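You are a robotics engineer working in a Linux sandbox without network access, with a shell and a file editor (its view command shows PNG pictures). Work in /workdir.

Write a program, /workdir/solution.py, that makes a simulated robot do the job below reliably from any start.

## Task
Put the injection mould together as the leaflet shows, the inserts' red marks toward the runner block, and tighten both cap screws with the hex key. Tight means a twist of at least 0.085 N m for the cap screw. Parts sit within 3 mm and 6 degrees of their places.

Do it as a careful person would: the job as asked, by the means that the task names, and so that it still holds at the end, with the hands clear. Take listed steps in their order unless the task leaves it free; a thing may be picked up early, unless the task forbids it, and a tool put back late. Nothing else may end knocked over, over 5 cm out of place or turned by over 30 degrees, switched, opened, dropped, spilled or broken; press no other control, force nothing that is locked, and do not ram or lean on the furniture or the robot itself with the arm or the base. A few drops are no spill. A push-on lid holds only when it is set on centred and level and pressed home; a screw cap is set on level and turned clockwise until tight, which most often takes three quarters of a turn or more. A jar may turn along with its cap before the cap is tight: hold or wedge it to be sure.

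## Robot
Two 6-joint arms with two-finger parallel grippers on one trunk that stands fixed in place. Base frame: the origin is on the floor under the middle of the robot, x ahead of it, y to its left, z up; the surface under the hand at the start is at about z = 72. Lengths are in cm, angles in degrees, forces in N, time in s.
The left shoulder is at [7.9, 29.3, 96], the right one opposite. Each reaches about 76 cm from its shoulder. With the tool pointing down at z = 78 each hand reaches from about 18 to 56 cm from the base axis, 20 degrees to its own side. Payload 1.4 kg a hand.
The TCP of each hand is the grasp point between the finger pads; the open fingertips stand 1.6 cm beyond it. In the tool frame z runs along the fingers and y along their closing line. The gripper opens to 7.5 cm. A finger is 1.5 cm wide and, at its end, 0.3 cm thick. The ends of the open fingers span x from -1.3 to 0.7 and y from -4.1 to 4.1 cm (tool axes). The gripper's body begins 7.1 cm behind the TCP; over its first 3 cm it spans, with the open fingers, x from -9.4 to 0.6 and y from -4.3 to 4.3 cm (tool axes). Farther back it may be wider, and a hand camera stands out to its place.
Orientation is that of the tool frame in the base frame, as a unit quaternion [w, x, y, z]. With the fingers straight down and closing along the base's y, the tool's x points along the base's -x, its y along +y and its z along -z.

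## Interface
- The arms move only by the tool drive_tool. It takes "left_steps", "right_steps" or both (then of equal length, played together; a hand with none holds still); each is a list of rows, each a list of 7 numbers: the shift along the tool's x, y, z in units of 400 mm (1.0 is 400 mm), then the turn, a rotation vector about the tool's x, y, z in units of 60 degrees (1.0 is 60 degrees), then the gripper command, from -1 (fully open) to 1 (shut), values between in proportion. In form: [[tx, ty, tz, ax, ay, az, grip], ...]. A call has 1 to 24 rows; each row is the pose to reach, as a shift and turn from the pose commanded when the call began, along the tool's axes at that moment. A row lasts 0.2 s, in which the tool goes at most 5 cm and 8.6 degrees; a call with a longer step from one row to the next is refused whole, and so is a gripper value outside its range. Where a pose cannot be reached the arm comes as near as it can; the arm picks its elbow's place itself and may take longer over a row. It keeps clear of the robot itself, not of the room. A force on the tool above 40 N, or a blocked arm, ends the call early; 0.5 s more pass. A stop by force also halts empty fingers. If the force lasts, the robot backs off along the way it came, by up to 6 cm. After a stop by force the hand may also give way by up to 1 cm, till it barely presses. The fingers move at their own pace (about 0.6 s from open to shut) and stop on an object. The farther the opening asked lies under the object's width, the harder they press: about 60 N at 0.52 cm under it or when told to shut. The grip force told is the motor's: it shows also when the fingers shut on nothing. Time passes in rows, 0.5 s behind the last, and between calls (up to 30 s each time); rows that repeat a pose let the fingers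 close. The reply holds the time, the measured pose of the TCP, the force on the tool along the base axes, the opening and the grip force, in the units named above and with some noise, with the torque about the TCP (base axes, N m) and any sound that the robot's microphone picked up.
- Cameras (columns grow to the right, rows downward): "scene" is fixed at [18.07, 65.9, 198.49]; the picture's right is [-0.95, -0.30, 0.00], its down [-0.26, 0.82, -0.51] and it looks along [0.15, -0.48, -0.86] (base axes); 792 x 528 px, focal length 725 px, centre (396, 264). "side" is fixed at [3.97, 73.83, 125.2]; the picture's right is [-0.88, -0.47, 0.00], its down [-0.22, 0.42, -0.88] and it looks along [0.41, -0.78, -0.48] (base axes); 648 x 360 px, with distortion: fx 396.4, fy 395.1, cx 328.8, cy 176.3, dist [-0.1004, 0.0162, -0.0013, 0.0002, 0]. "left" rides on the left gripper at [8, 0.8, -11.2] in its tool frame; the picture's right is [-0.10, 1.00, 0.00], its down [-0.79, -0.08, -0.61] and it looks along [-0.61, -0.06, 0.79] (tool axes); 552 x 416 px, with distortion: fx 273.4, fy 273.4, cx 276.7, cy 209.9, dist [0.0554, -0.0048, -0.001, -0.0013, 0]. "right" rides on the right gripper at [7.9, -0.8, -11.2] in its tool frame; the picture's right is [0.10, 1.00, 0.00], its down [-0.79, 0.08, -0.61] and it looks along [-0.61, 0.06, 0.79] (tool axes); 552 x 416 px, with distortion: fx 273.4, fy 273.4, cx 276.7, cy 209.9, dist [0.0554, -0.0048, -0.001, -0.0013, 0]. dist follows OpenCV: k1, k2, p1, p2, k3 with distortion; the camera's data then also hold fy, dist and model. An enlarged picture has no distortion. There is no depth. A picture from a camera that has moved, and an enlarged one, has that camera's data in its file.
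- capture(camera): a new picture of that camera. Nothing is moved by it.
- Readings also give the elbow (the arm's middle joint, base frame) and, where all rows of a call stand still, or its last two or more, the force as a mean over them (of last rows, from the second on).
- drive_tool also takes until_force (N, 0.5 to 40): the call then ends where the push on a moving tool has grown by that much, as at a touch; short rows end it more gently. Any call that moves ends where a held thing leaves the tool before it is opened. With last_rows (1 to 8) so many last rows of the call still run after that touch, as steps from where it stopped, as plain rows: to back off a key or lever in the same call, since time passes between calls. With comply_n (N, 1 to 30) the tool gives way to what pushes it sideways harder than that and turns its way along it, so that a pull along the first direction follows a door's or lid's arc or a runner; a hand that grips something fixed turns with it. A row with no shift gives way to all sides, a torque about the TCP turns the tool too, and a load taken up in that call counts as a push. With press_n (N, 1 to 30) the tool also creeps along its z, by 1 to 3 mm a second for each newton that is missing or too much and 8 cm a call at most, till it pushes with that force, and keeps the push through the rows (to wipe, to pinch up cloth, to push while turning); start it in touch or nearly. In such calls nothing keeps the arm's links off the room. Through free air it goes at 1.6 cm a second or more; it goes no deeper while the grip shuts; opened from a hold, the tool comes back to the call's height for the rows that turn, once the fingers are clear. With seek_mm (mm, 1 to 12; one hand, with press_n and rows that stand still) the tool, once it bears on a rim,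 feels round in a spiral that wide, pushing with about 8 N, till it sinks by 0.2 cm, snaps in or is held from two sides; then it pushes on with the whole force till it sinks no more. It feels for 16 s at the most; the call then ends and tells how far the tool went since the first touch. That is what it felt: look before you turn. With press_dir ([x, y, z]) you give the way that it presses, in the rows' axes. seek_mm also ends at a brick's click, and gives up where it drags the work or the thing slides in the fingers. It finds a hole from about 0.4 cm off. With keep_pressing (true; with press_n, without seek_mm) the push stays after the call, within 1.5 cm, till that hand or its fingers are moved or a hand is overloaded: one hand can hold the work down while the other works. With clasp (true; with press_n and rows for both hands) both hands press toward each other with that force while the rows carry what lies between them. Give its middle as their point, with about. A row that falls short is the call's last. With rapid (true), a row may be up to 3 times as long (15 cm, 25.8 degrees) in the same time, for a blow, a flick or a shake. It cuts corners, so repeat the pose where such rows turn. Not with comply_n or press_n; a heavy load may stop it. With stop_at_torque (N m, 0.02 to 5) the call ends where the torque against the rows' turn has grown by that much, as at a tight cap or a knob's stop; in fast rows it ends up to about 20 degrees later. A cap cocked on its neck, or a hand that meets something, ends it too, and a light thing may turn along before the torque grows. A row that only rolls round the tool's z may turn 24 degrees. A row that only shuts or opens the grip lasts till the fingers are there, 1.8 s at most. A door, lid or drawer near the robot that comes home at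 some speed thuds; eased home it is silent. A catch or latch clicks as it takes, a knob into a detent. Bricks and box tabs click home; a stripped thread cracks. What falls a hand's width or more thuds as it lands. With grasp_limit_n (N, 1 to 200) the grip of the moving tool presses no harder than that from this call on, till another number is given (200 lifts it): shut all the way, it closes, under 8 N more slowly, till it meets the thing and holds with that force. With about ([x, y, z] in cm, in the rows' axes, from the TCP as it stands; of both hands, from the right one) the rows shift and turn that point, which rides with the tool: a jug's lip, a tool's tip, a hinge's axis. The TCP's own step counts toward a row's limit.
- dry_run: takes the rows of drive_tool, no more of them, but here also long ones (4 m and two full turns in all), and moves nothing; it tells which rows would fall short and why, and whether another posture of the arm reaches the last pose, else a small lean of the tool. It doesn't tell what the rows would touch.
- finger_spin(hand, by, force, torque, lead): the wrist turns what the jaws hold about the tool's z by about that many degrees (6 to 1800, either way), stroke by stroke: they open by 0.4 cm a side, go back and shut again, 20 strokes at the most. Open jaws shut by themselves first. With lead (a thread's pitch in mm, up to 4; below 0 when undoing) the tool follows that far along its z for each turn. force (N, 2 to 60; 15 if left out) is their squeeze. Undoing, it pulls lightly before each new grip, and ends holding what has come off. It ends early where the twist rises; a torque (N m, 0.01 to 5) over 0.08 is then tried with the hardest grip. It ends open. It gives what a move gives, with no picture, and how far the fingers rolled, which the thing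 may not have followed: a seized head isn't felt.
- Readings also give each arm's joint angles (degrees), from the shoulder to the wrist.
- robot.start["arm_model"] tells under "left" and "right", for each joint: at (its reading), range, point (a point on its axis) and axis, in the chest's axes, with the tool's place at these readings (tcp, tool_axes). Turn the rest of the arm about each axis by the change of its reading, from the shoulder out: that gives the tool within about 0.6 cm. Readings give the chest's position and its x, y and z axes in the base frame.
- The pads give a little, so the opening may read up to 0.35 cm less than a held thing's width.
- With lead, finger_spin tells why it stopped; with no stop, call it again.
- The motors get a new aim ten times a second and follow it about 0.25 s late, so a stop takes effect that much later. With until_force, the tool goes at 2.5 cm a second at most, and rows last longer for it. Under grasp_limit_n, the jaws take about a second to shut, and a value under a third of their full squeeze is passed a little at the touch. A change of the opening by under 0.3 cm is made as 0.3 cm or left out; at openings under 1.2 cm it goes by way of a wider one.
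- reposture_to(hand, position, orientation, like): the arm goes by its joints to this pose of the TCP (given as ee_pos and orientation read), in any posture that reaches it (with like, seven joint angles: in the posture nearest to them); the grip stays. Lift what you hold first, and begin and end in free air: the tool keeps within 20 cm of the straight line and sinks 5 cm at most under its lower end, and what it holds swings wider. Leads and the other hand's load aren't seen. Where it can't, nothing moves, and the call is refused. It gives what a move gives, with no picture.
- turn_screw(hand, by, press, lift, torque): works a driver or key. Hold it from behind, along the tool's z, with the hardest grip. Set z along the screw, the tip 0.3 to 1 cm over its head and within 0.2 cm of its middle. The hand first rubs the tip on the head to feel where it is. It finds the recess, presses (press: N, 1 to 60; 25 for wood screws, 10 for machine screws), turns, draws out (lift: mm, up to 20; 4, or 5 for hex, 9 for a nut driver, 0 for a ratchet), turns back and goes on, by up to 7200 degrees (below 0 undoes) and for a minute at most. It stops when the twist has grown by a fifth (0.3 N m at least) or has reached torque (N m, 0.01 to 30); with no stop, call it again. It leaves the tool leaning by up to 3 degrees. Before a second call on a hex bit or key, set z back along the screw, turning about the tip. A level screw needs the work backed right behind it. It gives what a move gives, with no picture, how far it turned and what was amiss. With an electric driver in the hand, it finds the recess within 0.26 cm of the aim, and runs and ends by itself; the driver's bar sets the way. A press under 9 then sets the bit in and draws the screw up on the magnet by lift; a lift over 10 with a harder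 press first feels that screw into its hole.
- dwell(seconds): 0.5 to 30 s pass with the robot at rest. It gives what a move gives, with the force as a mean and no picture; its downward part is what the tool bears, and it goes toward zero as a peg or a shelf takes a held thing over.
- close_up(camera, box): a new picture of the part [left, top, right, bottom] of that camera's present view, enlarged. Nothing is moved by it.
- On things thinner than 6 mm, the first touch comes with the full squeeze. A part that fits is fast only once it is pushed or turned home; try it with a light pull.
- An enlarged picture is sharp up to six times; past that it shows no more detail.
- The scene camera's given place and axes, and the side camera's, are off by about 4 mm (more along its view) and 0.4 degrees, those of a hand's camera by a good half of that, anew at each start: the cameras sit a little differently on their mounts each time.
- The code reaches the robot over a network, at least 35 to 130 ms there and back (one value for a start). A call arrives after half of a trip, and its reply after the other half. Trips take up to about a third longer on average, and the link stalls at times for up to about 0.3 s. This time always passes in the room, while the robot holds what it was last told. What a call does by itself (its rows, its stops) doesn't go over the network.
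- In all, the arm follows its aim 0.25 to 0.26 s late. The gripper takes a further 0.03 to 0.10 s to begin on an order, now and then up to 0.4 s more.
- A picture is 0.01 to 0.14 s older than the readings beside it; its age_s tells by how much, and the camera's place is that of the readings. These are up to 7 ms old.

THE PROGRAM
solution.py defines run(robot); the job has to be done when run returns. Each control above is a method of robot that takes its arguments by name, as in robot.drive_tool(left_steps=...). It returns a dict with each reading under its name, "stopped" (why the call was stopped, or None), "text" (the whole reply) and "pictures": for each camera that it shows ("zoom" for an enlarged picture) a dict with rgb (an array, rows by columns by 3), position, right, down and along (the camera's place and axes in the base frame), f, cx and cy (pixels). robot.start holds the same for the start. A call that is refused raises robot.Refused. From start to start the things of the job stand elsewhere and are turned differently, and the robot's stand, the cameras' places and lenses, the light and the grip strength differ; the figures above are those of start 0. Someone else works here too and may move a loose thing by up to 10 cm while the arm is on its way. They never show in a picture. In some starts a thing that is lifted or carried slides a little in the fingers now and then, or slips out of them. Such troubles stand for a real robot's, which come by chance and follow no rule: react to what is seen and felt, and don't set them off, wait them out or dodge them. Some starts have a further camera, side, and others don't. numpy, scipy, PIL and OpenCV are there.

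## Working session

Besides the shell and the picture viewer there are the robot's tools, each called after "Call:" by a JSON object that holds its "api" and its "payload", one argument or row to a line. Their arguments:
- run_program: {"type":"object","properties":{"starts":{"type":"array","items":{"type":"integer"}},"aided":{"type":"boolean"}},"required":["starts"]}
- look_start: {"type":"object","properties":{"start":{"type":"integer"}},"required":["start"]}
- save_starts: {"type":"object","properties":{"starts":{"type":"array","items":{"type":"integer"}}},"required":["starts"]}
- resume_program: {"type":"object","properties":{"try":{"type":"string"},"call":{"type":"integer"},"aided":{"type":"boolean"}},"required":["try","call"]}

Start 0 reads:
time: 0.0
left_ee_pos: [35.93, 16.76, 95.05]
left_orientation: [0.006, 0.005, 1.0, -0.001]
left_force: [0.2, 0.9, 0.1]
left_ft_torque: [0.02, 0.01, -0.03]
left_opening: 7.5
left_grip_force: 0.1
left_joint angles: [21.2, 20.7, 0.0, 86.6, 72.0, 90.1, 20.6]
left_elbow: [16.61, 25.9, 120.7]
right_ee_pos: [26.11, -6.97, 101.37]
right_orientation: [0.001, -0.01, 1.0, 0.013]
right_force: [-0.2, 0.9, -0.5]
right_ft_torque: [0.05, 0.0, 0.01]
right_opening: 7.5
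right_grip_force: 0.0
right_joint angles: [42.8, 13.9, 0.0, 81.3, 83.8, 88.9, 41.6]
right_elbow: [12.1, -24.31, 121.6]
chest position: [-0.01, 0.01, 96.0]
chest axes: [[1.0, 0.0, 0.0], [0.0, 1.0, 0.0], [0.0, 0.0, 1.0]]
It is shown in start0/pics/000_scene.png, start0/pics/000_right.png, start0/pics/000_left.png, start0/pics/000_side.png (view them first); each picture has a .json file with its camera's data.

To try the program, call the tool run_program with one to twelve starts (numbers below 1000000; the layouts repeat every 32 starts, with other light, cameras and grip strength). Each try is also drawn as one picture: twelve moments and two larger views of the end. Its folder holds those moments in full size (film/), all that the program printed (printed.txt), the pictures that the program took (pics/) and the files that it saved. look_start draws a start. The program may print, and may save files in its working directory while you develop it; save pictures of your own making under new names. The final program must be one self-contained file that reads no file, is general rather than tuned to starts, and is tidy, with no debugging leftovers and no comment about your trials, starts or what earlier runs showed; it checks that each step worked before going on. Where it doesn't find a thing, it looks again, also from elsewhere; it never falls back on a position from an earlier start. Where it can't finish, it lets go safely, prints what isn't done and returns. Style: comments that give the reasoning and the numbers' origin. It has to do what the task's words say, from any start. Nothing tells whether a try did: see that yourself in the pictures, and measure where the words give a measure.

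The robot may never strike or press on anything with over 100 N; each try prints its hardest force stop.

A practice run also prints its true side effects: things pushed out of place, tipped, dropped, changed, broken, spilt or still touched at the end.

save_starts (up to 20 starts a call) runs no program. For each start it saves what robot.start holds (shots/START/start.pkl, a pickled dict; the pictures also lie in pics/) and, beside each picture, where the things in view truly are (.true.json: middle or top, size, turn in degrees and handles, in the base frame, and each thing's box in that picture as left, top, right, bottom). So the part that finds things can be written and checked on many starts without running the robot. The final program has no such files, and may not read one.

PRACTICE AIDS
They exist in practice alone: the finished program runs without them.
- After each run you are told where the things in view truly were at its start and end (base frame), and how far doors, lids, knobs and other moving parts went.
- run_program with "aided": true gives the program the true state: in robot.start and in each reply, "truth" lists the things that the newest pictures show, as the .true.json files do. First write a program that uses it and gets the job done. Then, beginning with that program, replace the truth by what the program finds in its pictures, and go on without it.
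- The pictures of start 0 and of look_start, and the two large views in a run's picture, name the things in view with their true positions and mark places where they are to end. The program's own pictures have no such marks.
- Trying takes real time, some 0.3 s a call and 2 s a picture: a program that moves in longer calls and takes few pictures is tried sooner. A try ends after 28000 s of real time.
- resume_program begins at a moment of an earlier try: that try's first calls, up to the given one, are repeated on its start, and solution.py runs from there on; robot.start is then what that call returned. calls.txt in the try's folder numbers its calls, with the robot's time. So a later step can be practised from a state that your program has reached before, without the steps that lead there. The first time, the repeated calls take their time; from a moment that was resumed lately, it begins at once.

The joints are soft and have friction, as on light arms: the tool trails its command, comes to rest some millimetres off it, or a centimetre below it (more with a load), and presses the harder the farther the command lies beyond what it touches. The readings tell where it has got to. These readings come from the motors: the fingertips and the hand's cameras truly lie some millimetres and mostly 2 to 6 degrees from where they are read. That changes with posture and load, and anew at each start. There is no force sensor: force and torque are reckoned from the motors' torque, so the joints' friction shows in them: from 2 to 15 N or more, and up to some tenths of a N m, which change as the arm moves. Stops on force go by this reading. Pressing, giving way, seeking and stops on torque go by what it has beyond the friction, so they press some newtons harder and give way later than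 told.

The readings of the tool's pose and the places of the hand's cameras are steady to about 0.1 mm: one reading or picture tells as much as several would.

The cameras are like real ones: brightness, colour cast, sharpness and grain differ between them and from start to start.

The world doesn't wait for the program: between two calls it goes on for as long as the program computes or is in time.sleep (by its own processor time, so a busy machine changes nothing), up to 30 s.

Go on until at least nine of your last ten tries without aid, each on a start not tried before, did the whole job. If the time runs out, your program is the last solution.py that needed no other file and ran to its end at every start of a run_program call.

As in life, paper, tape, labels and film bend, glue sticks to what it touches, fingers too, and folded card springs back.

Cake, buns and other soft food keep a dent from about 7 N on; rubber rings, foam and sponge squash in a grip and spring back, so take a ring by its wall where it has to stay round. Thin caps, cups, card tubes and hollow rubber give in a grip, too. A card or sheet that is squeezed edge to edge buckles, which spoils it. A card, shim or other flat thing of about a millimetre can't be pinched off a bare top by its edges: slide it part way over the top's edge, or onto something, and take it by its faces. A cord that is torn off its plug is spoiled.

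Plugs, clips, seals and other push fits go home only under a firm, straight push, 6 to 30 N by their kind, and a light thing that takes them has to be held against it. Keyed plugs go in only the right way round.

```bash
cd /workdir && ls -laR . | head -60 && nproc && free -g && python3 -c "import numpy, scipy, cv2, PIL; print(numpy.__version__, scipy.__version__, cv2.__version__, PIL.__version__)"
```

```text
.:
total 16
drwxr-xr-x  4 agent agent 4096 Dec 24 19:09 .
drwxr-xr-x 22 root  root  4096 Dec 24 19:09 ..
drwxr-xr-x  2 agent agent 4096 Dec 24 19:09 pics
drwxr-xr-x  3 agent agent 4096 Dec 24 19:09 start0

./pics:
total 8
drwxr-xr-x 2 agent agent 4096 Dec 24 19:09 .
drwxr-xr-x 4 agent agent 4096 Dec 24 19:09 ..

./start0:
total 12
drwxr-xr-x 3 agent agent 4096 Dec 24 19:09 .
drwxr-xr-x 4 agent agent 4096 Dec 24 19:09 ..
drwxr-xr-x 2 agent agent 4096 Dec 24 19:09 pics

./start0/pics:
total 1524
drwxr-xr-x 2 agent agent   4096 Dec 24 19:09 .
drwxr-xr-x 3 agent agent   4096 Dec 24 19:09 ..
-rw-r--r-- 1 agent agent    277 Jan  1  1970 000_left.json
-rw-r--r-- 1 agent agent 328444 Jan  1  1970 000_left.png
-rw-r--r-- 1 agent agent    274 Jan  1  1970 000_right.json
-rw-r--r-- 1 agent agent 278352 Jan  1  1970 000_right.png
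-rw-r--r-- 1 agent agent    196 Jan  1  1970 000_scene.json
-rw-r--r-- 1 agent agent 572368 Jan  1  1970 000_scene.png
-rw-r--r-- 1 agent agent    273 Jan  1  1970 000_side.json
-rw-r--r-- 1 agent agent 348350 Jan  1  1970 000_side.png
2
               total        used        free      shared  buff/cache   available
Mem:               3           0           3           0           0           3
Swap:              0           0           0
2.3.5 1.16.1 4.12.0 12.3.0
```

View /workdir/start0/pics/000_scene.png

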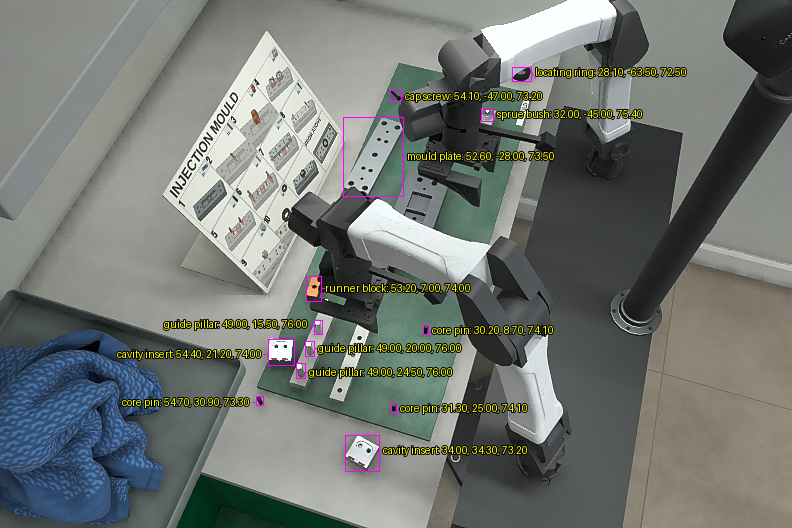

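View /workdir/start0/pics/000_right.png

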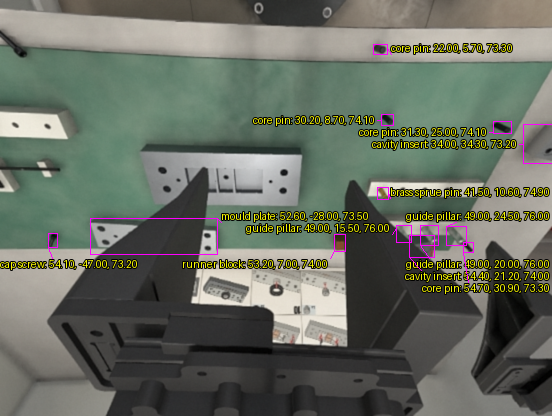

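View /workdir/start0/pics/000_left.png

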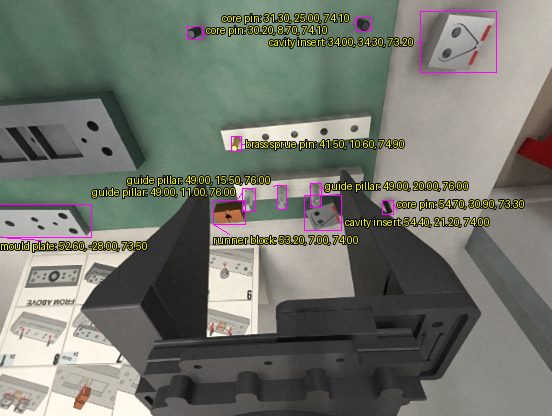

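View /workdir/start0/pics/000_side.png

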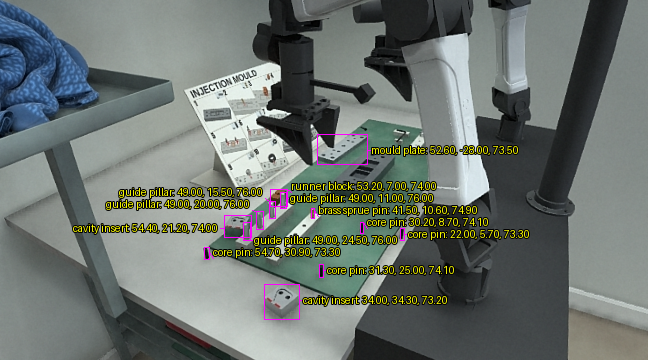

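Call:
{"api": "save_starts", "payload": {
  "starts": [0,1,2,3,4,5,6,7,8,9,10,11,12,13,14,15]
}}

```text
shots/0: start.pkl, pics/000_scene.true.json, pics/000_right.true.json, pics/000_left.true.json, pics/000_side.true.json
shots/1: start.pkl, pics/000_scene.true.json, pics/000_right.true.json, pics/000_left.true.json, pics/000_side.true.json
shots/2: start.pkl, pics/000_scene.true.json, pics/000_right.true.json, pics/000_left.true.json, pics/000_side.true.json
shots/3: start.pkl, pics/000_scene.true.json, pics/000_right.true.json, pics/000_left.true.json, pics/000_side.true.json
shots/4: start.pkl, pics/000_scene.true.json, pics/000_right.true.json, pics/000_left.true.json, pics/000_side.true.json
shots/5: start.pkl, pics/000_scene.true.json, pics/000_right.true.json, pics/000_left.true.json, pics/000_side.true.json
shots/6: start.pkl, pics/000_scene.true.json, pics/000_right.true.json, pics/000_left.true.json, pics/000_side.true.json
shots/7: start.pkl, pics/000_scene.true.json, pics/000_right.true.json, pics/000_left.true.json, pics/000_side.true.json
shots/8: start.pkl, pics/000_scene.true.json, pics/000_right.true.json, pics/000_left.true.json, pics/000_side.true.json
shots/9: start.pkl, pics/000_scene.true.json, pics/000_right.true.json, pics/000_left.true.json, pics/000_side.true.json
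shots/10: start.pkl, pics/000_scene.true.json, pics/000_right.true.json, pics/000_left.true.json, pics/000_side.true.json
shots/11: start.pkl, pics/000_scene.true.json, pics/000_right.true.json, pics/000_left.true.json, pics/000_side.true.json
shots/12: start.pkl, pics/000_scene.true.json, pics/000_right.true.json, pics/000_left.true.json, pics/000_side.true.json
shots/13: start.pkl, pics/000_scene.true.json, pics/000_right.true.json, pics/000_left.true.json, pics/000_side.true.json
shots/14: start.pkl, pics/000_scene.true.json, pics/000_right.true.json, pics/000_left.true.json, pics/000_side.true.json
shots/15: start.pkl, pics/000_scene.true.json, pics/000_right.true.json, pics/000_left.true.json, pics/000_side.true.json
```

```bash
cd /workdir && cat start0/pics/*.json; echo; ls -R shots | head -40
```

```text
{"position": [27.91, 17.66, 106.24], "right": [0.1077, 0.9942, -0.0011], "down": [0.7789, -0.0836, 0.6215], "along": [0.6177, -0.0679, -0.7835], "f": 273.4, "cx": 276.7, "cy": 209.9, "fy": 273.4, "dist": [0.0554, -0.0048, -0.001, -0.0013, 0], "model": "radial", "age_s": 0.042}{"position": [18.19, -8.22, 112.52], "right": [-0.1192, 0.9926, 0.0259], "down": [0.7855, 0.0783, 0.6138], "along": [0.6072, 0.0935, -0.789], "f": 273.4, "cx": 276.7, "cy": 209.9, "fy": 273.4, "dist": [0.0554, -0.0048, -0.001, -0.0013, 0], "model": "radial", "age_s": 0.051}{"position": [18.07, 65.9, 198.49], "right": [-0.9528, -0.3037, 0.0], "down": [-0.2616, 0.8208, -0.5078], "along": [0.1542, -0.4838, -0.8615], "f": 725.3, "cx": 396.0, "cy": 264.0, "age_s": 0.076}{"position": [3.97, 73.83, 125.2], "right": [-0.8834, -0.4686, 0.0], "down": [-0.2244, 0.4231, -0.8778], "along": [0.4113, -0.7755, -0.479], "f": 396.4, "cx": 328.8, "cy": 176.3, "fy": 395.1, "dist": [-0.1004, 0.0162, -0.0013, 0.0002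, 0], "model": "radial", "age_s": 0.088}
shots:
0
1
10
11
12
13
14
15
2
3
4
5
6
7
8
9

shots/0:
pics
start.pkl

shots/0/pics:
000_left.json
000_left.png
000_left.true.json
000_right.json
000_right.png
000_right.true.json
000_scene.json
000_scene.png
000_scene.true.json
000_side.json
000_side.png
000_side.true.json

shots/1:
pics
start.pkl
```

```bash
cd /workdir && cat shots/0/pics/000_scene.true.json; echo; python3 -c "
import pickle
s=pickle.load(open('shots/0/start.pkl','rb'))
for k,v in s.items():
    if k=='pictures':
        for c,p in v.items(): print(c,{a:(b if a!='rgb' else b.shape) for a,b in p.items()})
    else: print(k,v)
"
```

```text
{"time_s": 0.0, "things": [{"name": "guide pillar", "centre": [49.0, 24.5, 76.0], "size": [1.2, 1.2, 5.6], "yaw": -90.0, "tilt": 0, "foot_top_z": [73.2, 78.8], "box": [296, 363, 305, 378]}, {"name": "guide pillar", "centre": [49.0, 20.0, 76.0], "size": [1.2, 1.2, 5.6], "yaw": -90.0, "tilt": 0, "foot_top_z": [73.2, 78.8], "box": [305, 341, 314, 356]}, {"name": "guide pillar", "centre": [49.0, 15.5, 76.0], "size": [1.2, 1.2, 5.6], "yaw": -90.0, "tilt": 0, "foot_top_z": [73.2, 78.8], "box": [314, 320, 322, 334]}, {"name": "guide pillar", "centre": [49.0, 11.0, 76.0], "size": [1.2, 1.2, 5.6], "yaw": -90.0, "tilt": 0, "foot_top_z": [73.2, 78.8]}, {"name": "brass sprue pin", "centre": [41.5, 10.6, 74.9], "size": [0.8, 0.8, 3.4], "yaw": -90.0, "tilt": 0, "foot_top_z": [73.2, 76.6]}, {"name": "runner block", "centre": [53.2, 7.0, 74.0], "size": [2.2, 4.2, 2.4], "yaw": -175.0, "tilt": 0, "foot_top_z": [72.8, 75.2], "box": [306, 276, 321, 301]}, {"name": "cavity insert", "centre": [34.0, 34.3, 73.2], "size": [4.2, 4.2, 2.4], "yaw": -102.0, "tilt": 0, "foot_top_z": [72.0, 74.4], "box": [345, 435, 379, 471]}, {"name": "cavity insert", "centre":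 [54.4, 21.2, 74.0], "size": [4.2, 4.2, 2.4], "yaw": -73.0, "tilt": 0, "foot_top_z": [72.8, 75.2], "box": [268, 339, 294, 365]}, {"name": "core pin", "centre": [30.2, 8.7, 74.1], "size": [0.8, 0.8, 2.6], "yaw": 115.0, "tilt": 0, "foot_top_z": [72.8, 75.4], "box": [423, 325, 428, 334]}, {"name": "core pin", "centre": [54.7, 30.9, 73.3], "size": [0.8, 0.8, 2.6], "yaw": -41.0, "tilt": 0, "foot_top_z": [72.0, 74.6], "box": [256, 396, 263, 405]}, {"name": "core pin", "centre": [31.3, 25.0, 74.1], "size": [0.8, 0.8, 2.6], "yaw": -170.0, "tilt": 0, "foot_top_z": [72.8, 75.4], "box": [391, 403, 396, 412]}, {"name": "core pin", "centre": [22.0, 5.7, 73.3], "size": [0.8, 0.8, 2.6], "yaw": 125.0, "tilt": 0, "foot_top_z": [72.0, 74.6]}, {"name": "mould plate", "centre": [52.6, -28.0, 73.5], "size": [21.0, 5.6, 1.4], "yaw": 85.0, "tilt": 0, "foot_top_z": [72.8, 74.2], "box": [343, 117, 403, 196]}, {"name": "sprue bush", "centre": [32.0, -45.0, 75.4], "size": [2.6, 2.6, 2.8], "yaw": -90.0, "tilt": 0, "foot_top_z": [74.0, 76.8], "box": [481, 108, 493, 121]}, {"name": "locating ring", "centre": [28.1, -63.5, 72.5], "size": [4.8, 4.8, 1.1], "yaw": 159.0, "tilt": 0, "foot_top_z": [72.0, 73.1], "box": [512, 67, 531, 81]}, {"name": "cap screw", "centre": [54.1, -47.0, 73.2], "size": [1.0, 1.0, 3.7], "yaw": 37.0, "tilt": 85, "foot_top_z": [72.4, 73.9], "box": [390, 90, 401, 101]}]}
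stopped None
text time: 0.0
left_ee_pos: [35.93, 16.76, 95.05]
left_orientation: [0.006, 0.005, 1.0, -0.001]
left_force: [0.2, 0.9, 0.1]
left_ft_torque: [0.02, 0.01, -0.03]
left_opening: 7.5
left_grip_force: 0.1
left_joint angles: [21.2, 20.7, 0.0, 86.6, 72.0, 90.1, 20.6]
left_elbow: [16.61, 25.9, 120.7]
right_ee_pos: [26.11, -6.97, 101.37]
right_orientation: [0.001, -0.01, 1.0, 0.013]
right_force: [-0.2, 0.9, -0.5]
right_ft_torque: [0.05, 0.0, 0.01]
right_opening: 7.5
right_grip_force: 0.0
right_joint angles: [42.8, 13.9, 0.0, 81.3, 83.8, 88.9, 41.6]
right_elbow: [12.1, -24.31, 121.6]
chest position: [-0.01, 0.01, 96.0]
chest axes: [[1.0, 0.0, 0.0], [0.0, 1.0, 0.0], [0.0, 0.0, 1.0]]
time 0.0
left_ee_pos [35.93, 16.76, 95.05]
left_orientation [0.006, 0.005, 1.0, -0.001]
left_force [0.2, 0.9, 0.1]
left_ft_torque [0.02, 0.01, -0.03]
left_opening 7.5
left_grip_force 0.1
left_joint angles [21.2, 20.7, 0.0, 86.6, 72.0, 90.1, 20.6]
left_elbow [16.61, 25.9, 120.7]
right_ee_pos [26.11, -6.97, 101.37]
right_orientation [0.001, -0.01, 1.0, 0.013]
right_force [-0.2, 0.9, -0.5]
right_ft_torque [0.05, 0.0, 0.01]
right_opening 7.5
right_grip_force 0.0
right_joint angles [42.8, 13.9, 0.0, 81.3, 83.8, 88.9, 41.6]
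right_elbow [12.1, -24.31, 121.6]
chest position [-0.01, 0.01, 96.0]
chest axes [[1.0, 0.0, 0.0], [0.0, 1.0, 0.0], [0.0, 0.0, 1.0]]
scene {'position': array([ 18.07,  65.9 , 198.49]), 'right': array([-0.9528, -0.3037,  0.    ]), 'down': array([-0.2616,  0.8208, -0.5078]), 'along': array([ 0.1542, -0.4838, -0.8615]), 'f': 725.3, 'cx': 396.0, 'cy': 264.0, 'age_s': 0.076, 'rgb': (528, 792, 3)}
right {'position': array([ 18.19,  -8.22, 112.52]), 'right': array([-0.1192,  0.9926,  0.0259]), 'down': array([0.7855, 0.0783, 0.6138]), 'along': array([ 0.6072,  0.0935, -0.789 ]), 'f': 273.4, 'cx': 276.7, 'cy': 209.9, 'fy': 273.4, 'dist': array([ 0.0554, -0.0048, -0.001 , -0.0013,  0.    ]), 'model': 'radial', 'age_s': 0.051, 'rgb': (416, 552, 3)}
left {'position': array([ 27.91,  17.66, 106.24]), 'right': array([ 0.1077,  0.9942, -0.0011]), 'down': array([ 0.7789, -0.0836,  0.6215]), 'along': array([ 0.6177, -0.0679, -0.7835]), 'f': 273.4, 'cx': 276.7, 'cy': 209.9, 'fy': 273.4, 'dist': array([ 0.0554, -0.0048, -0.001 , -0.0013,  0.    ]), 'model': 'radial', 'age_s': 0.042, 'rgb': (416, 552, 3)}
side {'position': array([  3.97,  73.83, 125.2 ]), 'right': array([-0.8834, -0.4686,  0.    ]), 'down': array([-0.2244,  0.4231, -0.8778]), 'along': array([ 0.4113, -0.7755, -0.479 ]), 'f': 396.4, 'cx': 328.8, 'cy': 176.3, 'fy': 395.1, 'dist': array([-0.1004,  0.0162, -0.0013,  0.0002,  0.    ]), 'model': 'radial', 'age_s': 0.088, 'rgb': (360, 648, 3)}
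arm_model {'left': {'at': [21.2, 20.67, 0.0, 86.63, 71.95, 90.12, 20.56], 'range': [[-148.0, 173.0], [-88.0, 118.0], [0.0, 0.0], [2.0, 175.0], [-88.0, 88.0], [2.0, 178.0], [-118.0, 118.0]], 'point': [[6.0, 30.0, -4.09], [7.86, 29.27, 0.0], [7.86, 29.27, 0.0], [16.55, 25.9, 24.7], [40.03, 16.8, 23.14], [43.8, 15.34, 15.79], [40.16, 16.76, 12.21]], 'axis': [[0.0, 0.0, -1.0], [0.3616, 0.9323, 0.0], [0.0, 0.0, 0.0], [0.3616, 0.9323, 0.0], [0.3616, 0.9323, 0.0], [0.9323, -0.3615, 0.0129], [-0.0128, 0.0027, 0.9999]], 'slides': [False, False, False, False, False, False, False], 'tcp': [35.93, 16.77, -0.95], 'tool_axes': [[-0.9999, 0.011, -0.0128], [0.0111, 0.9999, -0.0025], [0.0128, -0.0027, -0.9999]]}, 'right': {'at': [42.79, 13.86, 0.0, 81.34, 83.77, 88.93, 41.6], 'range': [[-148.0, 173.0], [-88.0, 118.0], [0.0, 0.0], [2.0, 175.0], [-88.0, 88.0], [2.0, 178.0], [-118.0, 118.0]], 'point': [[6.0, -30.0, -4.09], [7.47, -28.64, 0.0], [7.47, -28.64, 0.0], [12.11, -24.34, 25.63], [30.41, -7.4, 29.39], [33.41, -4.63, 22.06], [30.51, -7.22, 18.46]], 'axis': [[0.0, 0.0, 1.0], [-0.6793, 0.7338, 0.0], [0.0, 0.0, 0.0], [-0.6793, 0.7338, 0.0], [-0.6793, 0.7338, 0.0], [-0.7337, -0.6792, -0.018], [0.0005, 0.026, -0.9997]], 'slides': [False, False, False, False, False, False, False], 'tcp': [26.12, -6.97, 5.36], 'tool_axes': [[-0.9998, -0.0209, -0.001], [-0.0209, 0.9994, 0.026], [0.0005, 0.026, -0.9997]]}}
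```

```bash
cd /workdir && python3 -c "
import cv2, numpy as np
for g in range(4):
    ims=[cv2.imread(f'shots/{i}/pics/000_scene.png') for i in range(4*g,4*g+4)]
    print([i.shape for i in ims])
    m=np.vstack([np.hstack(ims[:2]),np.hstack(ims[2:])])
    cv2.imwrite(f'/tmp/m{g}.png',m)
"
```

```text
[(528, 792, 3), (528, 792, 3), (528, 792, 3), (528, 792, 3)]
[(528, 792, 3), (528, 792, 3), (528, 792, 3), (528, 792, 3)]
[(528, 792, 3), (528, 792, 3), (528, 792, 3), (528, 792, 3)]
[(528, 792, 3), (528, 792, 3), (528, 792, 3), (528, 792, 3)]
```

View /tmp/m0.png

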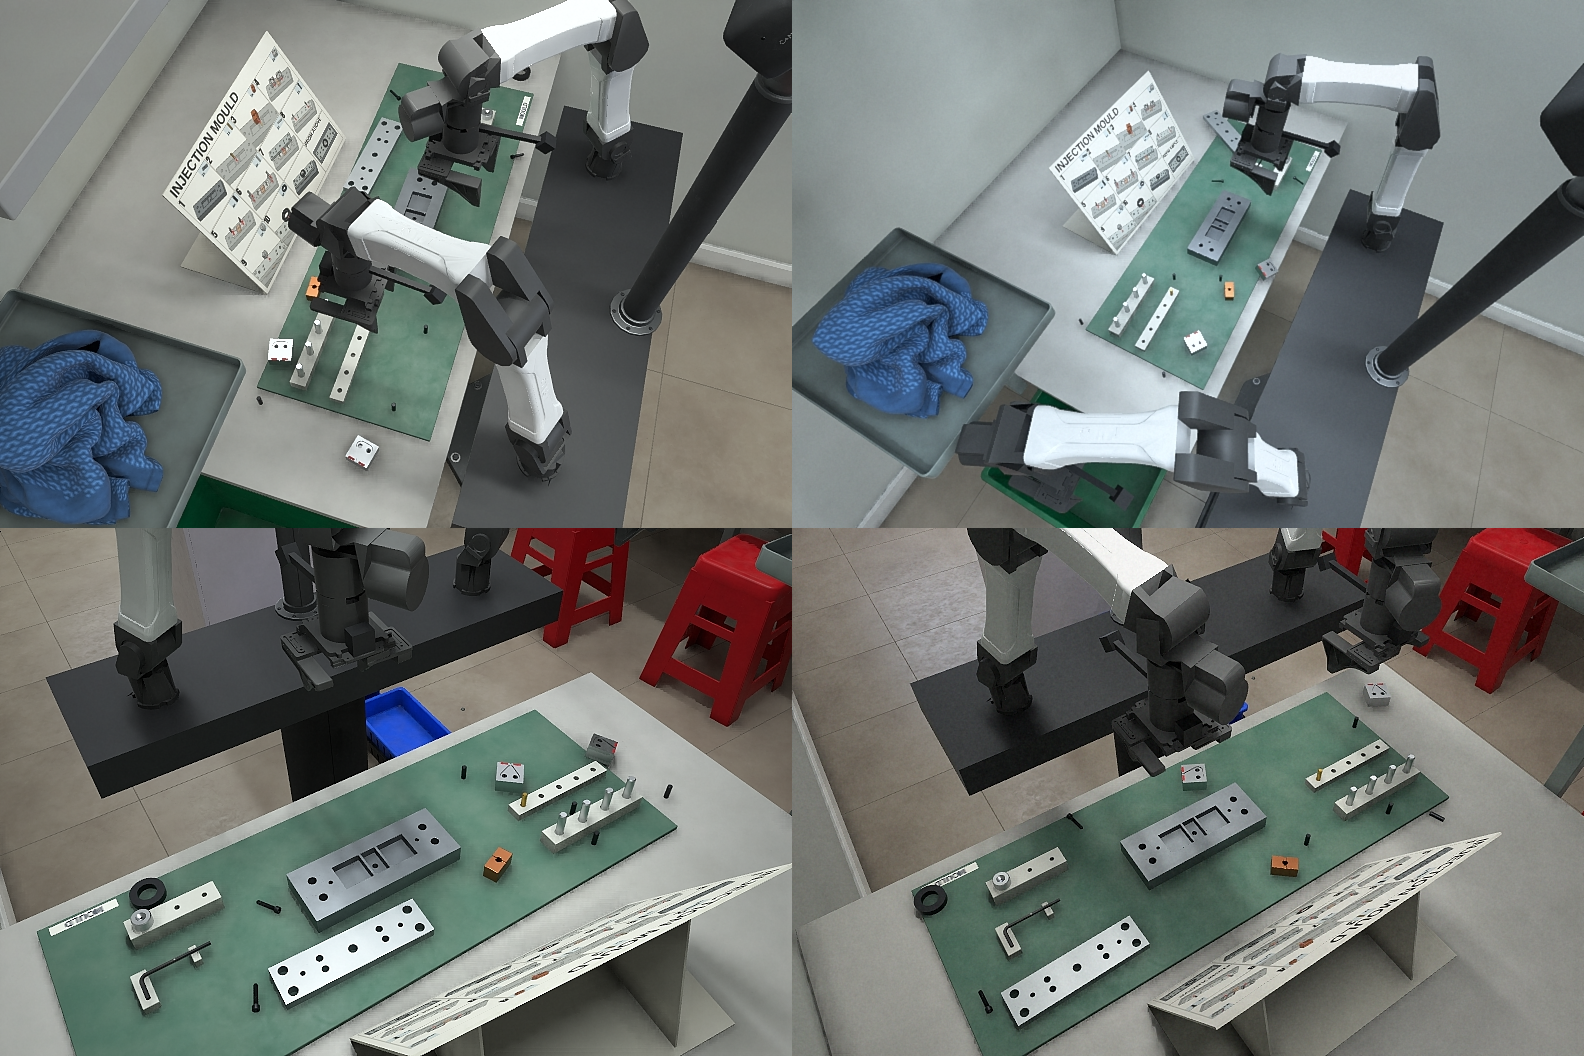

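View /tmp/m1.png

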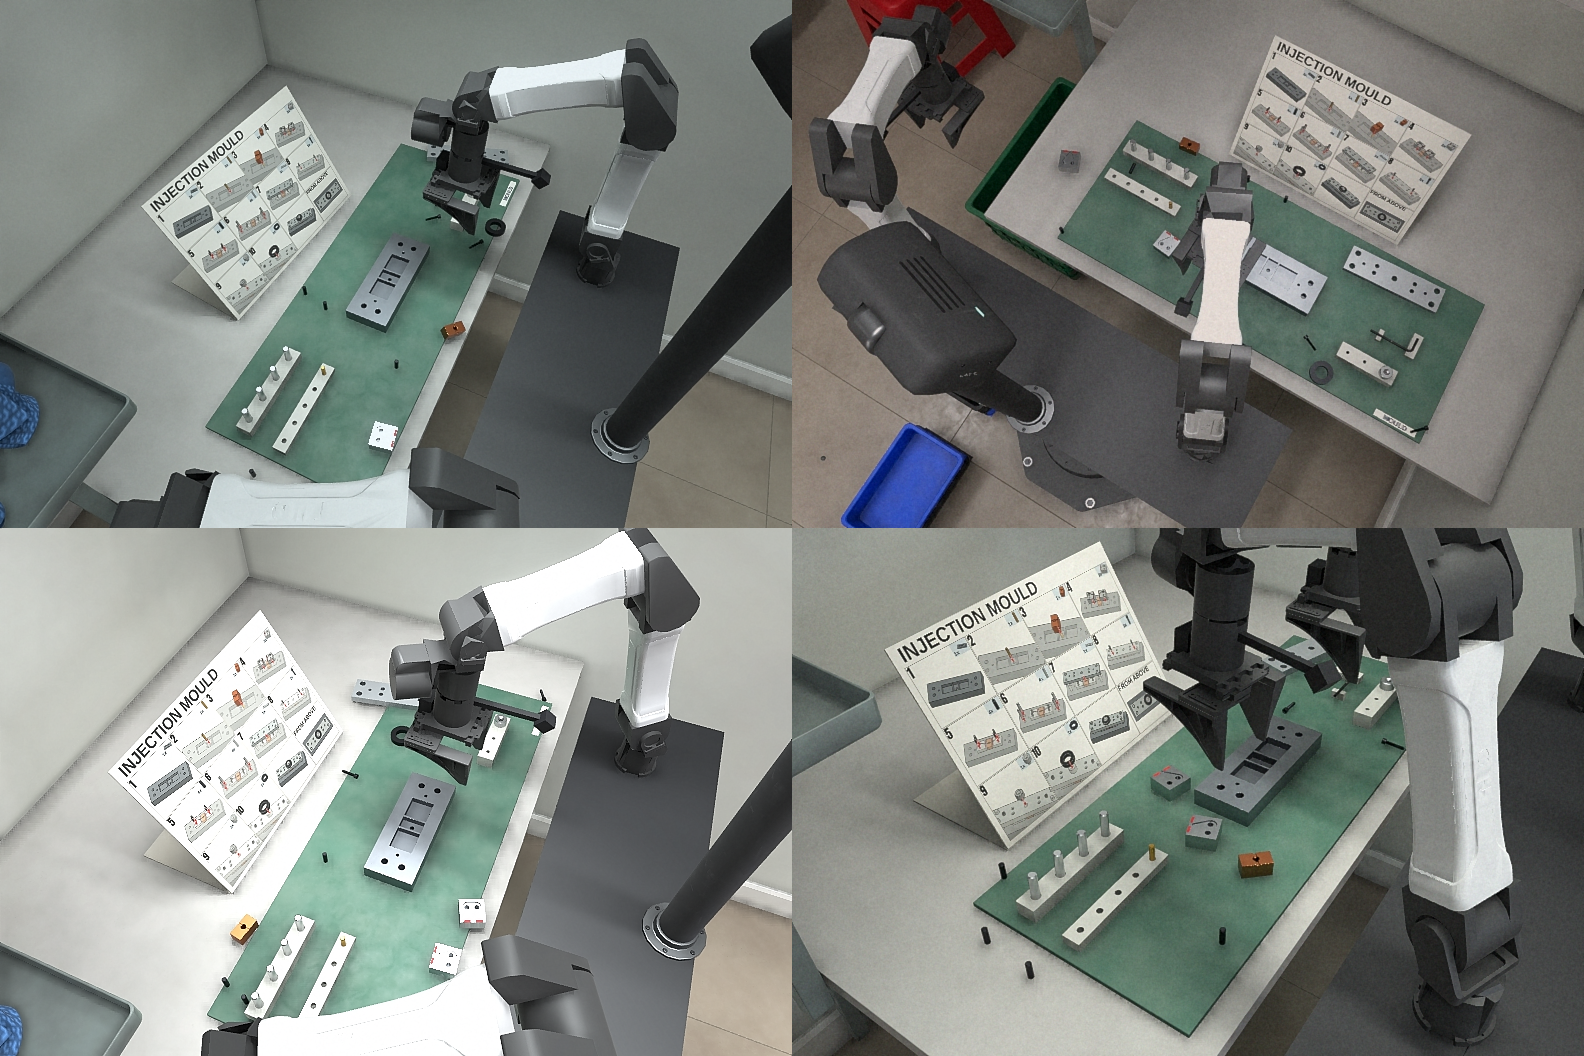

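View /tmp/m2.png

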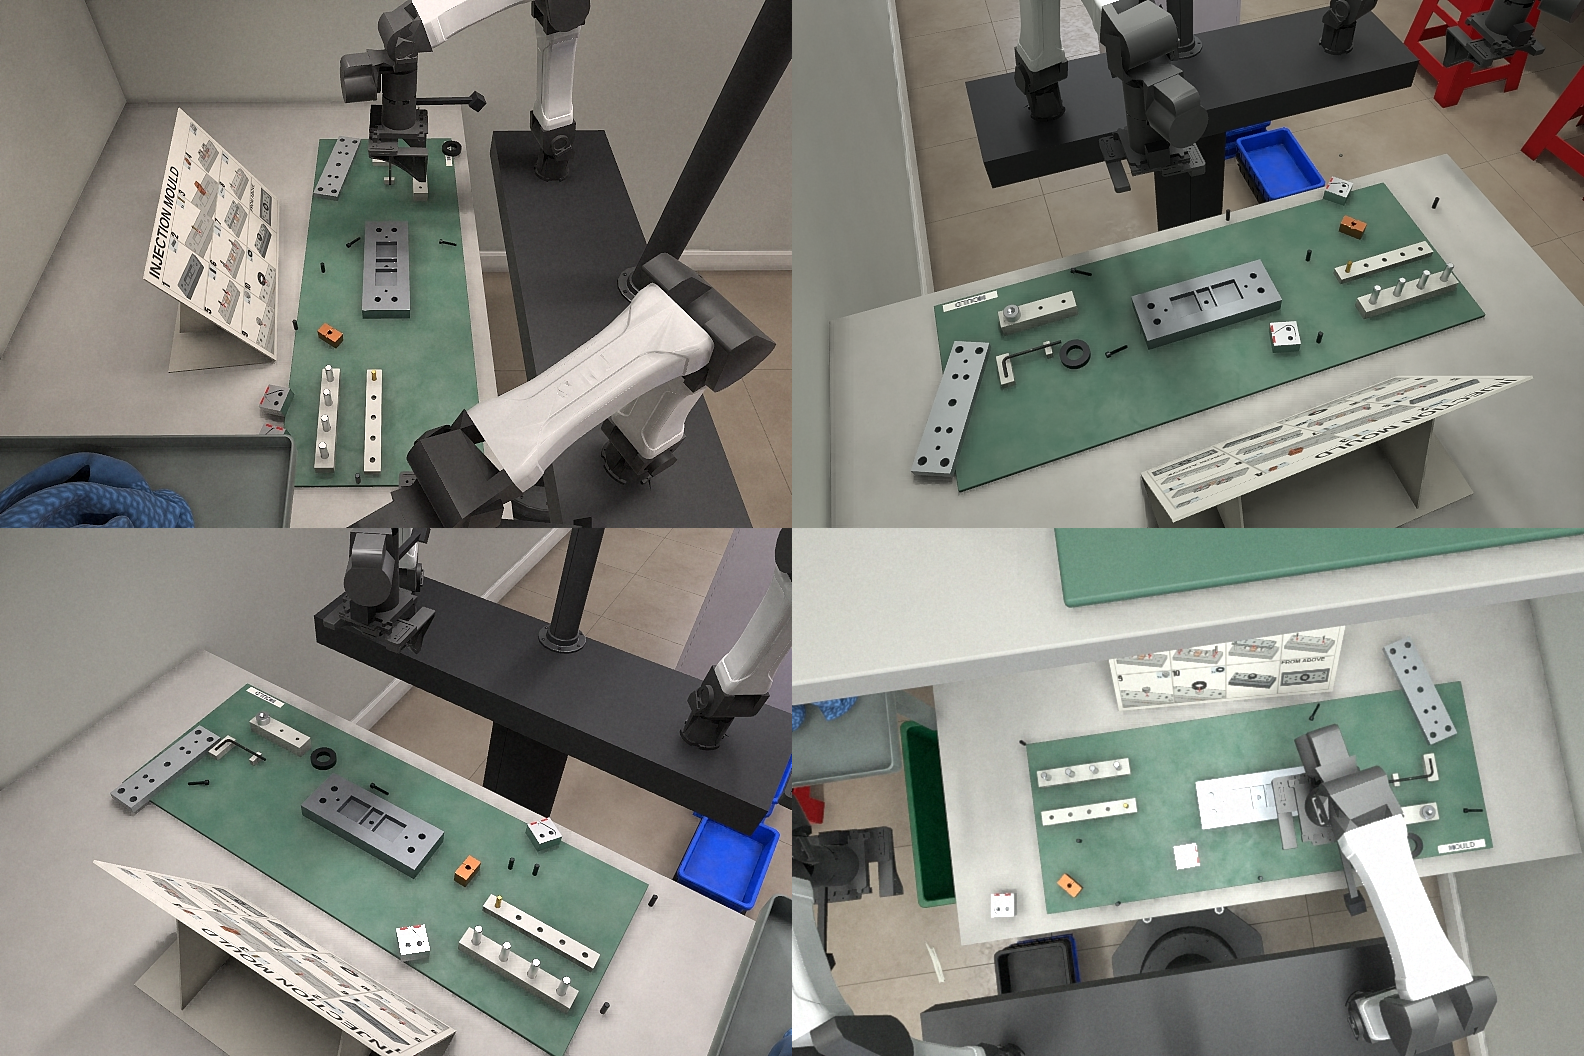

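```bash
cd /workdir && python3 -c "
import json,glob,pickle
for i in range(16):
    seen={}
    for f in glob.glob(f'shots/{i}/pics/*.true.json'):
        for t in json.load(open(f))['things']:
            seen[(t['name'],tuple(t['centre']))]=t
    s=pickle.load(open(f'shots/{i}/start.pkl','rb'))
    print('==',i,s['left_ee_pos'],s['right_ee_pos'],s['chest position'],list(s['pictures']), s['pictures']['scene']['position'], s['pictures']['scene']['f'])
    if i<5:
      for k in sorted(seen):
        t=seen[k]; print('  ',t['name'],t['centre'],t['size'],t['yaw'],t['tilt'],t['foot_top_z'],{a:b for a,b in t.items() if a not in('name','centre','size','yaw','tilt','foot_top_z','box')})
"
```

```text
== 0 [35.93, 16.76, 95.05] [26.11, -6.97, 101.37] [-0.01, 0.01, 96.0] ['scene', 'right', 'left', 'side'] [ 18.07  65.9  198.49] 725.3
   brass sprue pin [41.5, 10.6, 74.9] [0.8, 0.8, 3.4] -90.0 0 [73.2, 76.6] {}
   cap screw [54.1, -47.0, 73.2] [1.0, 1.0, 3.7] 37.0 85 [72.4, 73.9] {}
   cavity insert [34.0, 34.3, 73.2] [4.2, 4.2, 2.4] -102.0 0 [72.0, 74.4] {}
   cavity insert [54.4, 21.2, 74.0] [4.2, 4.2, 2.4] -73.0 0 [72.8, 75.2] {}
   core pin [22.0, 5.7, 73.3] [0.8, 0.8, 2.6] 125.0 0 [72.0, 74.6] {}
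   core pin [30.2, 8.7, 74.1] [0.8, 0.8, 2.6] 115.0 0 [72.8, 75.4] {}
   core pin [31.3, 25.0, 74.1] [0.8, 0.8, 2.6] -170.0 0 [72.8, 75.4] {}
   core pin [54.7, 30.9, 73.3] [0.8, 0.8, 2.6] -41.0 0 [72.0, 74.6] {}
   guide pillar [49.0, 11.0, 76.0] [1.2, 1.2, 5.6] -90.0 0 [73.2, 78.8] {}
   guide pillar [49.0, 15.5, 76.0] [1.2, 1.2, 5.6] -90.0 0 [73.2, 78.8] {}
   guide pillar [49.0, 20.0, 76.0] [1.2, 1.2, 5.6] -90.0 0 [73.2, 78.8] {}
   guide pillar [49.0, 24.5, 76.0] [1.2, 1.2, 5.6] -90.0 0 [73.2, 78.8] {}
   locating ring [28.1, -63.5, 72.5] [4.8, 4.8, 1.1] 159.0 0 [72.0, 73.1] {}
   mould plate [52.6, -28.0, 73.5] [21.0, 5.6, 1.4] 85.0 0 [72.8, 74.2] {}
   runner block [53.2, 7.0, 74.0] [2.2, 4.2, 2.4] -175.0 0 [72.8, 75.2] {}
   sprue bush [32.0, -45.0, 75.4] [2.6, 2.6, 2.8] -90.0 0 [74.0, 76.8] {}
== 1 [36.98, 45.84, 95.22] [32.19, -23.29, 101.96] [0.0, 0.0, 96.02] ['scene', 'right', 'left', 'side'] [ 18.21  45.09 177.08] 447.1
   brass sprue pin [46.5, 0.6, 74.9] [0.8, 0.8, 3.4] -90.0 0 [73.2, 76.6] {}
   cap screw [52.6, -40.1, 73.2] [1.0, 1.0, 3.7] -52.0 85 [72.4, 73.9] {}
   cavity insert [27.6, -17.6, 73.8] [4.2, 4.2, 2.4] -120.0 14 [72.0, 75.7] {}
   cavity insert [35.1, 9.6, 74.0] [4.2, 4.2, 2.4] 145.0 0 [72.8, 75.2] {}
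   core pin [37.3, -9.5, 74.1] [0.8, 0.8, 2.6] 10.0 0 [72.8, 75.4] {}
   core pin [38.3, 19.7, 73.3] [0.8, 0.8, 2.6] -116.0 0 [72.0, 74.6] {}
   core pin [48.4, -4.3, 74.1] [0.8, 0.8, 2.6] 13.0 0 [72.8, 75.4] {}
   core pin [63.3, 17.4, 73.3] [0.8, 0.8, 2.6] 161.0 0 [72.0, 74.6] {}
   guide pillar [54.0, 1.0, 76.0] [1.2, 1.2, 5.6] -90.0 0 [73.2, 78.8] {}
   guide pillar [54.0, 5.5, 76.0] [1.2, 1.2, 5.6] -90.0 0 [73.2, 78.8] {}
   guide pillar [54.0, 10.0, 76.0] [1.2, 1.2, 5.6] -90.0 0 [73.2, 78.8] {}
   guide pillar [54.0, 14.5, 76.0] [1.2, 1.2, 5.6] -90.0 0 [73.2, 78.8] {}
   locating ring [48.6, -74.8, 72.5] [4.8, 4.8, 1.1] -170.0 0 [72.0, 73.1] {}
   mould plate [58.7, -59.8, 73.5] [21.0, 5.6, 1.4] -33.0 0 [72.8, 74.2] {}
   runner block [33.7, -7.0, 74.0] [2.2, 4.2, 2.4] -153.0 0 [72.8, 75.2] {}
   sprue bush [37.0, -55.0, 75.4] [2.6, 2.6, 2.8] -90.0 0 [74.0, 76.8] {}
== 2 [25.99, 46.57, 100.17] [30.92, -11.68, 98.52] [-0.0, 0.01, 96.0] ['scene', 'right', 'left', 'side'] [ 97.12 -44.2  152.04] 693.6
   brass sprue pin [46.5, 10.6, 74.9] [0.8, 0.8, 3.4] -90.0 0 [73.2, 76.6] {}
   cap screw [41.7, -29.9, 73.2] [1.0, 1.0, 3.7] 137.0 85 [72.4, 73.9] {}
   cavity insert [40.6, 12.7, 74.0] [4.2, 4.2, 2.4] -41.0 0 [72.8, 75.2] {}
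   cavity insert [43.4, 29.9, 73.7] [4.2, 4.2, 2.4] -147.0 12 [72.0, 75.5] {}
   core pin [35.8, 7.3, 74.1] [0.8, 0.8, 2.6] 15.0 0 [72.8, 75.4] {}
   core pin [51.1, 16.6, 74.1] [0.8, 0.8, 2.6] -55.0 0 [72.8, 75.4] {}
   core pin [55.9, 32.2, 73.3] [0.8, 0.8, 2.6] 4.0 0 [72.0, 74.6] {}
   core pin [57.2, 15.3, 74.1] [0.8, 0.8, 2.6] 85.0 0 [72.8, 75.4] {}
   guide pillar [54.0, 11.0, 76.0] [1.2, 1.2, 5.6] -90.0 0 [73.2, 78.8] {}
   guide pillar [54.0, 15.5, 76.0] [1.2, 1.2, 5.6] -90.0 0 [73.2, 78.8] {}
   guide pillar [54.0, 20.0, 76.0] [1.2, 1.2, 5.6] -90.0 0 [73.2, 78.8] {}
   guide pillar [54.0, 24.5, 76.0] [1.2, 1.2, 5.6] -90.0 0 [73.2, 78.8] {}
   locating ring [31.1, -43.0, 73.3] [4.8, 4.8, 1.1] -13.0 0 [72.8, 73.9] {}
   mould plate [54.2, -23.7, 73.5] [21.0, 5.6, 1.4] -92.0 0 [72.8, 74.2] {}
   runner block [53.4, 0.3, 74.0] [2.2, 4.2, 2.4] -157.0 0 [72.8, 75.2] {}
   sprue bush [37.0, -45.0, 75.4] [2.6, 2.6, 2.8] -90.0 0 [74.0, 76.8] {}
== 3 [35.91, 17.4, 95.13] [35.16, -18.24, 95.11] [-0.0, 0.02, 96.0] ['scene', 'right', 'left', 'side'] [ 91.42 -49.88 160.98] 642.6
   brass sprue pin [41.5, 10.6, 74.9] [0.8, 0.8, 3.4] -90.0 0 [73.2, 76.6] {}
   cap screw [25.8, -29.8, 73.2] [1.0, 1.0, 3.7] 12.0 85 [72.5, 73.8] {}
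   cavity insert [29.0, -7.7, 74.0] [4.2, 4.2, 2.4] 62.0 0 [72.8, 75.2] {}
   cavity insert [30.1, 35.8, 73.2] [4.2, 4.2, 2.4] -29.0 0 [72.0, 74.4] {}
   core pin [34.3, 26.1, 74.1] [0.8, 0.8, 2.6] -32.0 0 [72.8, 75.4] {}
   core pin [50.6, 0.5, 74.1] [0.8, 0.8, 2.6] -119.0 0 [72.8, 75.4] {}
   core pin [53.2, 16.6, 74.1] [0.8, 0.8, 2.6] -101.0 0 [72.8, 75.4] {}
   core pin [58.2, 23.5, 72.4] [0.8, 0.8, 2.6] 110.0 90 [71.8, 73.0] {}
   guide pillar [49.0, 11.0, 76.0] [1.2, 1.2, 5.6] -90.0 0 [73.2, 78.8] {}
   guide pillar [49.0, 15.5, 76.0] [1.2, 1.2, 5.6] -90.0 0 [73.2, 78.8] {}
   guide pillar [49.0, 20.0, 76.0] [1.2, 1.2, 5.6] -90.0 0 [73.2, 78.8] {}
   guide pillar [49.0, 24.5, 76.0] [1.2, 1.2, 5.6] -90.0 0 [73.2, 78.8] {}
   locating ring [27.3, -55.4, 73.3] [4.8, 4.8, 1.1] 178.0 0 [72.8, 73.9] {}
   mould plate [50.0, -41.5, 73.5] [21.0, 5.6, 1.4] -88.0 0 [72.8, 74.2] {}
   runner block [52.6, -5.9, 74.0] [2.2, 4.2, 2.4] 141.0 0 [72.8, 75.2] {}
   sprue bush [32.0, -45.0, 75.4] [2.6, 2.6, 2.8] -90.0 0 [74.0, 76.8] {}
== 4 [29.96, 39.68, 94.95] [29.12, -26.6, 94.95] [0.01, -0.01, 95.99] ['scene', 'right', 'left', 'side'] [ 13.99  43.43 170.93] 558.3
   brass sprue pin [46.5, 5.6, 74.9] [0.8, 0.8, 3.4] -90.0 0 [73.2, 76.6] {}
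   cap screw [43.3, -40.9, 73.2] [1.0, 1.0, 3.7] 113.0 85 [72.4, 73.9] {}
   cavity insert [29.3, 26.7, 73.2] [4.2, 4.2, 2.4] -176.0 0 [72.0, 74.4] {}
   cavity insert [30.8, 12.1, 74.0] [4.2, 4.2, 2.4] 10.0 0 [72.8, 75.2] {}
   core pin [34.8, -2.0, 74.1] [0.8, 0.8, 2.6] -8.0 0 [72.8, 75.4] {}
   core pin [48.7, 26.9, 73.3] [0.8, 0.8, 2.6] 60.0 0 [72.0, 74.6] {}
   core pin [53.9, -8.0, 74.1] [0.8, 0.8, 2.6] 11.0 0 [72.8, 75.4] {}
   core pin [59.7, -9.5, 74.1] [0.8, 0.8, 2.6] 81.0 0 [72.8, 75.4] {}
   guide pillar [54.0, 6.0, 76.0] [1.2, 1.2, 5.6] -90.0 0 [73.2, 78.8] {}
   guide pillar [54.0, 10.5, 76.0] [1.2, 1.2, 5.6] -90.0 0 [73.2, 78.8] {}
   guide pillar [54.0, 15.0, 76.0] [1.2, 1.2, 5.6] -90.0 0 [73.2, 78.8] {}
   guide pillar [54.0, 19.5, 76.0] [1.2, 1.2, 5.6] -90.0 0 [73.2, 78.8] {}
   locating ring [28.9, -44.1, 73.3] [4.8, 4.8, 1.1] -48.0 0 [72.8, 73.9] {}
   mould plate [43.5, -64.9, 73.3] [21.0, 5.6, 1.4] -160.0 5 [72.0, 74.6] {}
   runner block [27.7, -13.8, 73.8] [2.2, 4.2, 2.4] 138.0 19 [71.9, 75.6] {}
   sprue bush [37.0, -50.0, 75.4] [2.6, 2.6, 2.8] -90.0 0 [74.0, 76.8] {}
== 5 [29.28, 41.39, 97.42] [28.75, -16.91, 100.61] [-0.01, 0.02, 95.99] ['scene', 'right', 'left', 'side'] [ -2.45 -31.49 221.22] 725.3
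== 6 [27.16, 44.33, 94.71] [30.78, -12.34, 95.03] [0.01, -0.01, 96.0] ['scene', 'right', 'left', 'side'] [ 17.33  50.57 169.83] 626.6
== 7 [36.11, 16.72, 95.06] [32.49, -7.95, 95.11] [0.0, -0.01, 96.0] ['scene', 'right', 'left', 'side'] [  4.64  73.58 141.9 ] 725.3
== 8 [27.87, 44.11, 94.96] [32.66, -22.29, 94.99] [0.03, -0.0, 95.98] ['scene', 'right', 'left', 'side'] [ 37.4   61.03 165.18] 590.0
== 9 [28.35, 42.64, 94.77] [37.1, -19.84, 95.04] [-0.02, -0.01, 96.02] ['scene', 'right', 'left', 'side'] [105.88 -36.54 161.59] 640.1
== 10 [26.15, 46.94, 99.78] [30.05, -14.45, 101.53] [0.02, 0.01, 95.99] ['scene', 'right', 'left', 'side'] [ 97.78  31.2  161.58] 655.0
== 11 [36.9, 44.55, 95.25] [35.34, -24.11, 98.91] [-0.02, -0.0, 95.98] ['scene', 'right', 'left', 'side'] [ 36.15  -4.63 192.29] 625.4
== 12 [29.48, 40.15, 98.92] [29.73, -26.15, 94.99] [0.0, 0.01, 95.99] ['scene', 'right', 'left', 'side'] [ 60.73  54.71 162.31] 670.0
== 13 [28.21, 43.58, 100.59] [28.24, -17.74, 99.61] [-0.01, -0.0, 96.01] ['scene', 'right', 'left', 'side'] [102.65  34.63 160.78] 655.3
== 14 [33.55, 21.68, 95.09] [30.64, -12.91, 97.73] [-0.0, 0.01, 95.99] ['scene', 'right', 'left', 'side'] [ 86.75  40.43 140.63] 619.2
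== 15 [29.57, 40.15, 94.58] [32.84, -22.0, 94.96] [0.01, -0.02, 96.0] ['scene', 'right', 'left', 'side'] [ 16.65  41.65 170.46] 598.3
```

Call:
{"api": "save_starts", "payload": {
  "starts": [16,17,18,19,20,21,22,23,24,25,26,27,28,29,30,31]
}}

```text
shots/16: start.pkl, pics/000_scene.true.json, pics/000_right.true.json, pics/000_left.true.json, pics/000_side.true.json
shots/17: start.pkl, pics/000_scene.true.json, pics/000_right.true.json, pics/000_left.true.json, pics/000_side.true.json
shots/18: start.pkl, pics/000_scene.true.json, pics/000_right.true.json, pics/000_left.true.json, pics/000_side.true.json
shots/19: start.pkl, pics/000_scene.true.json, pics/000_right.true.json, pics/000_left.true.json, pics/000_side.true.json
shots/20: start.pkl, pics/000_scene.true.json, pics/000_right.true.json, pics/000_left.true.json, pics/000_side.true.json
shots/21: start.pkl, pics/000_scene.true.json, pics/000_right.true.json, pics/000_left.true.json, pics/000_side.true.json
shots/22: start.pkl, pics/000_scene.true.json, pics/000_right.true.json, pics/000_left.true.json, pics/000_side.true.json
shots/23: start.pkl, pics/000_scene.true.json, pics/000_right.true.json, pics/000_left.true.json, pics/000_side.true.json
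shots/24: start.pkl, pics/000_scene.true.json, pics/000_right.true.json, pics/000_left.true.json, pics/000_side.true.json
shots/25: start.pkl, pics/000_scene.true.json, pics/000_right.true.json, pics/000_left.true.json, pics/000_side.true.json
shots/26: start.pkl, pics/000_scene.true.json, pics/000_right.true.json, pics/000_left.true.json, pics/000_side.true.json
shots/27: start.pkl, pics/000_scene.true.json, pics/000_right.true.json, pics/000_left.true.json, pics/000_side.true.json
shots/28: start.pkl, pics/000_scene.true.json, pics/000_right.true.json, pics/000_left.true.json, pics/000_side.true.json
shots/29: start.pkl, pics/000_scene.true.json, pics/000_right.true.json, pics/000_left.true.json, pics/000_side.true.json
shots/30: start.pkl, pics/000_scene.true.json, pics/000_right.true.json, pics/000_left.true.json, pics/000_side.true.json
shots/31: start.pkl, pics/000_scene.true.json, pics/000_right.true.json, pics/000_left.true.json, pics/000_side.true.json
```

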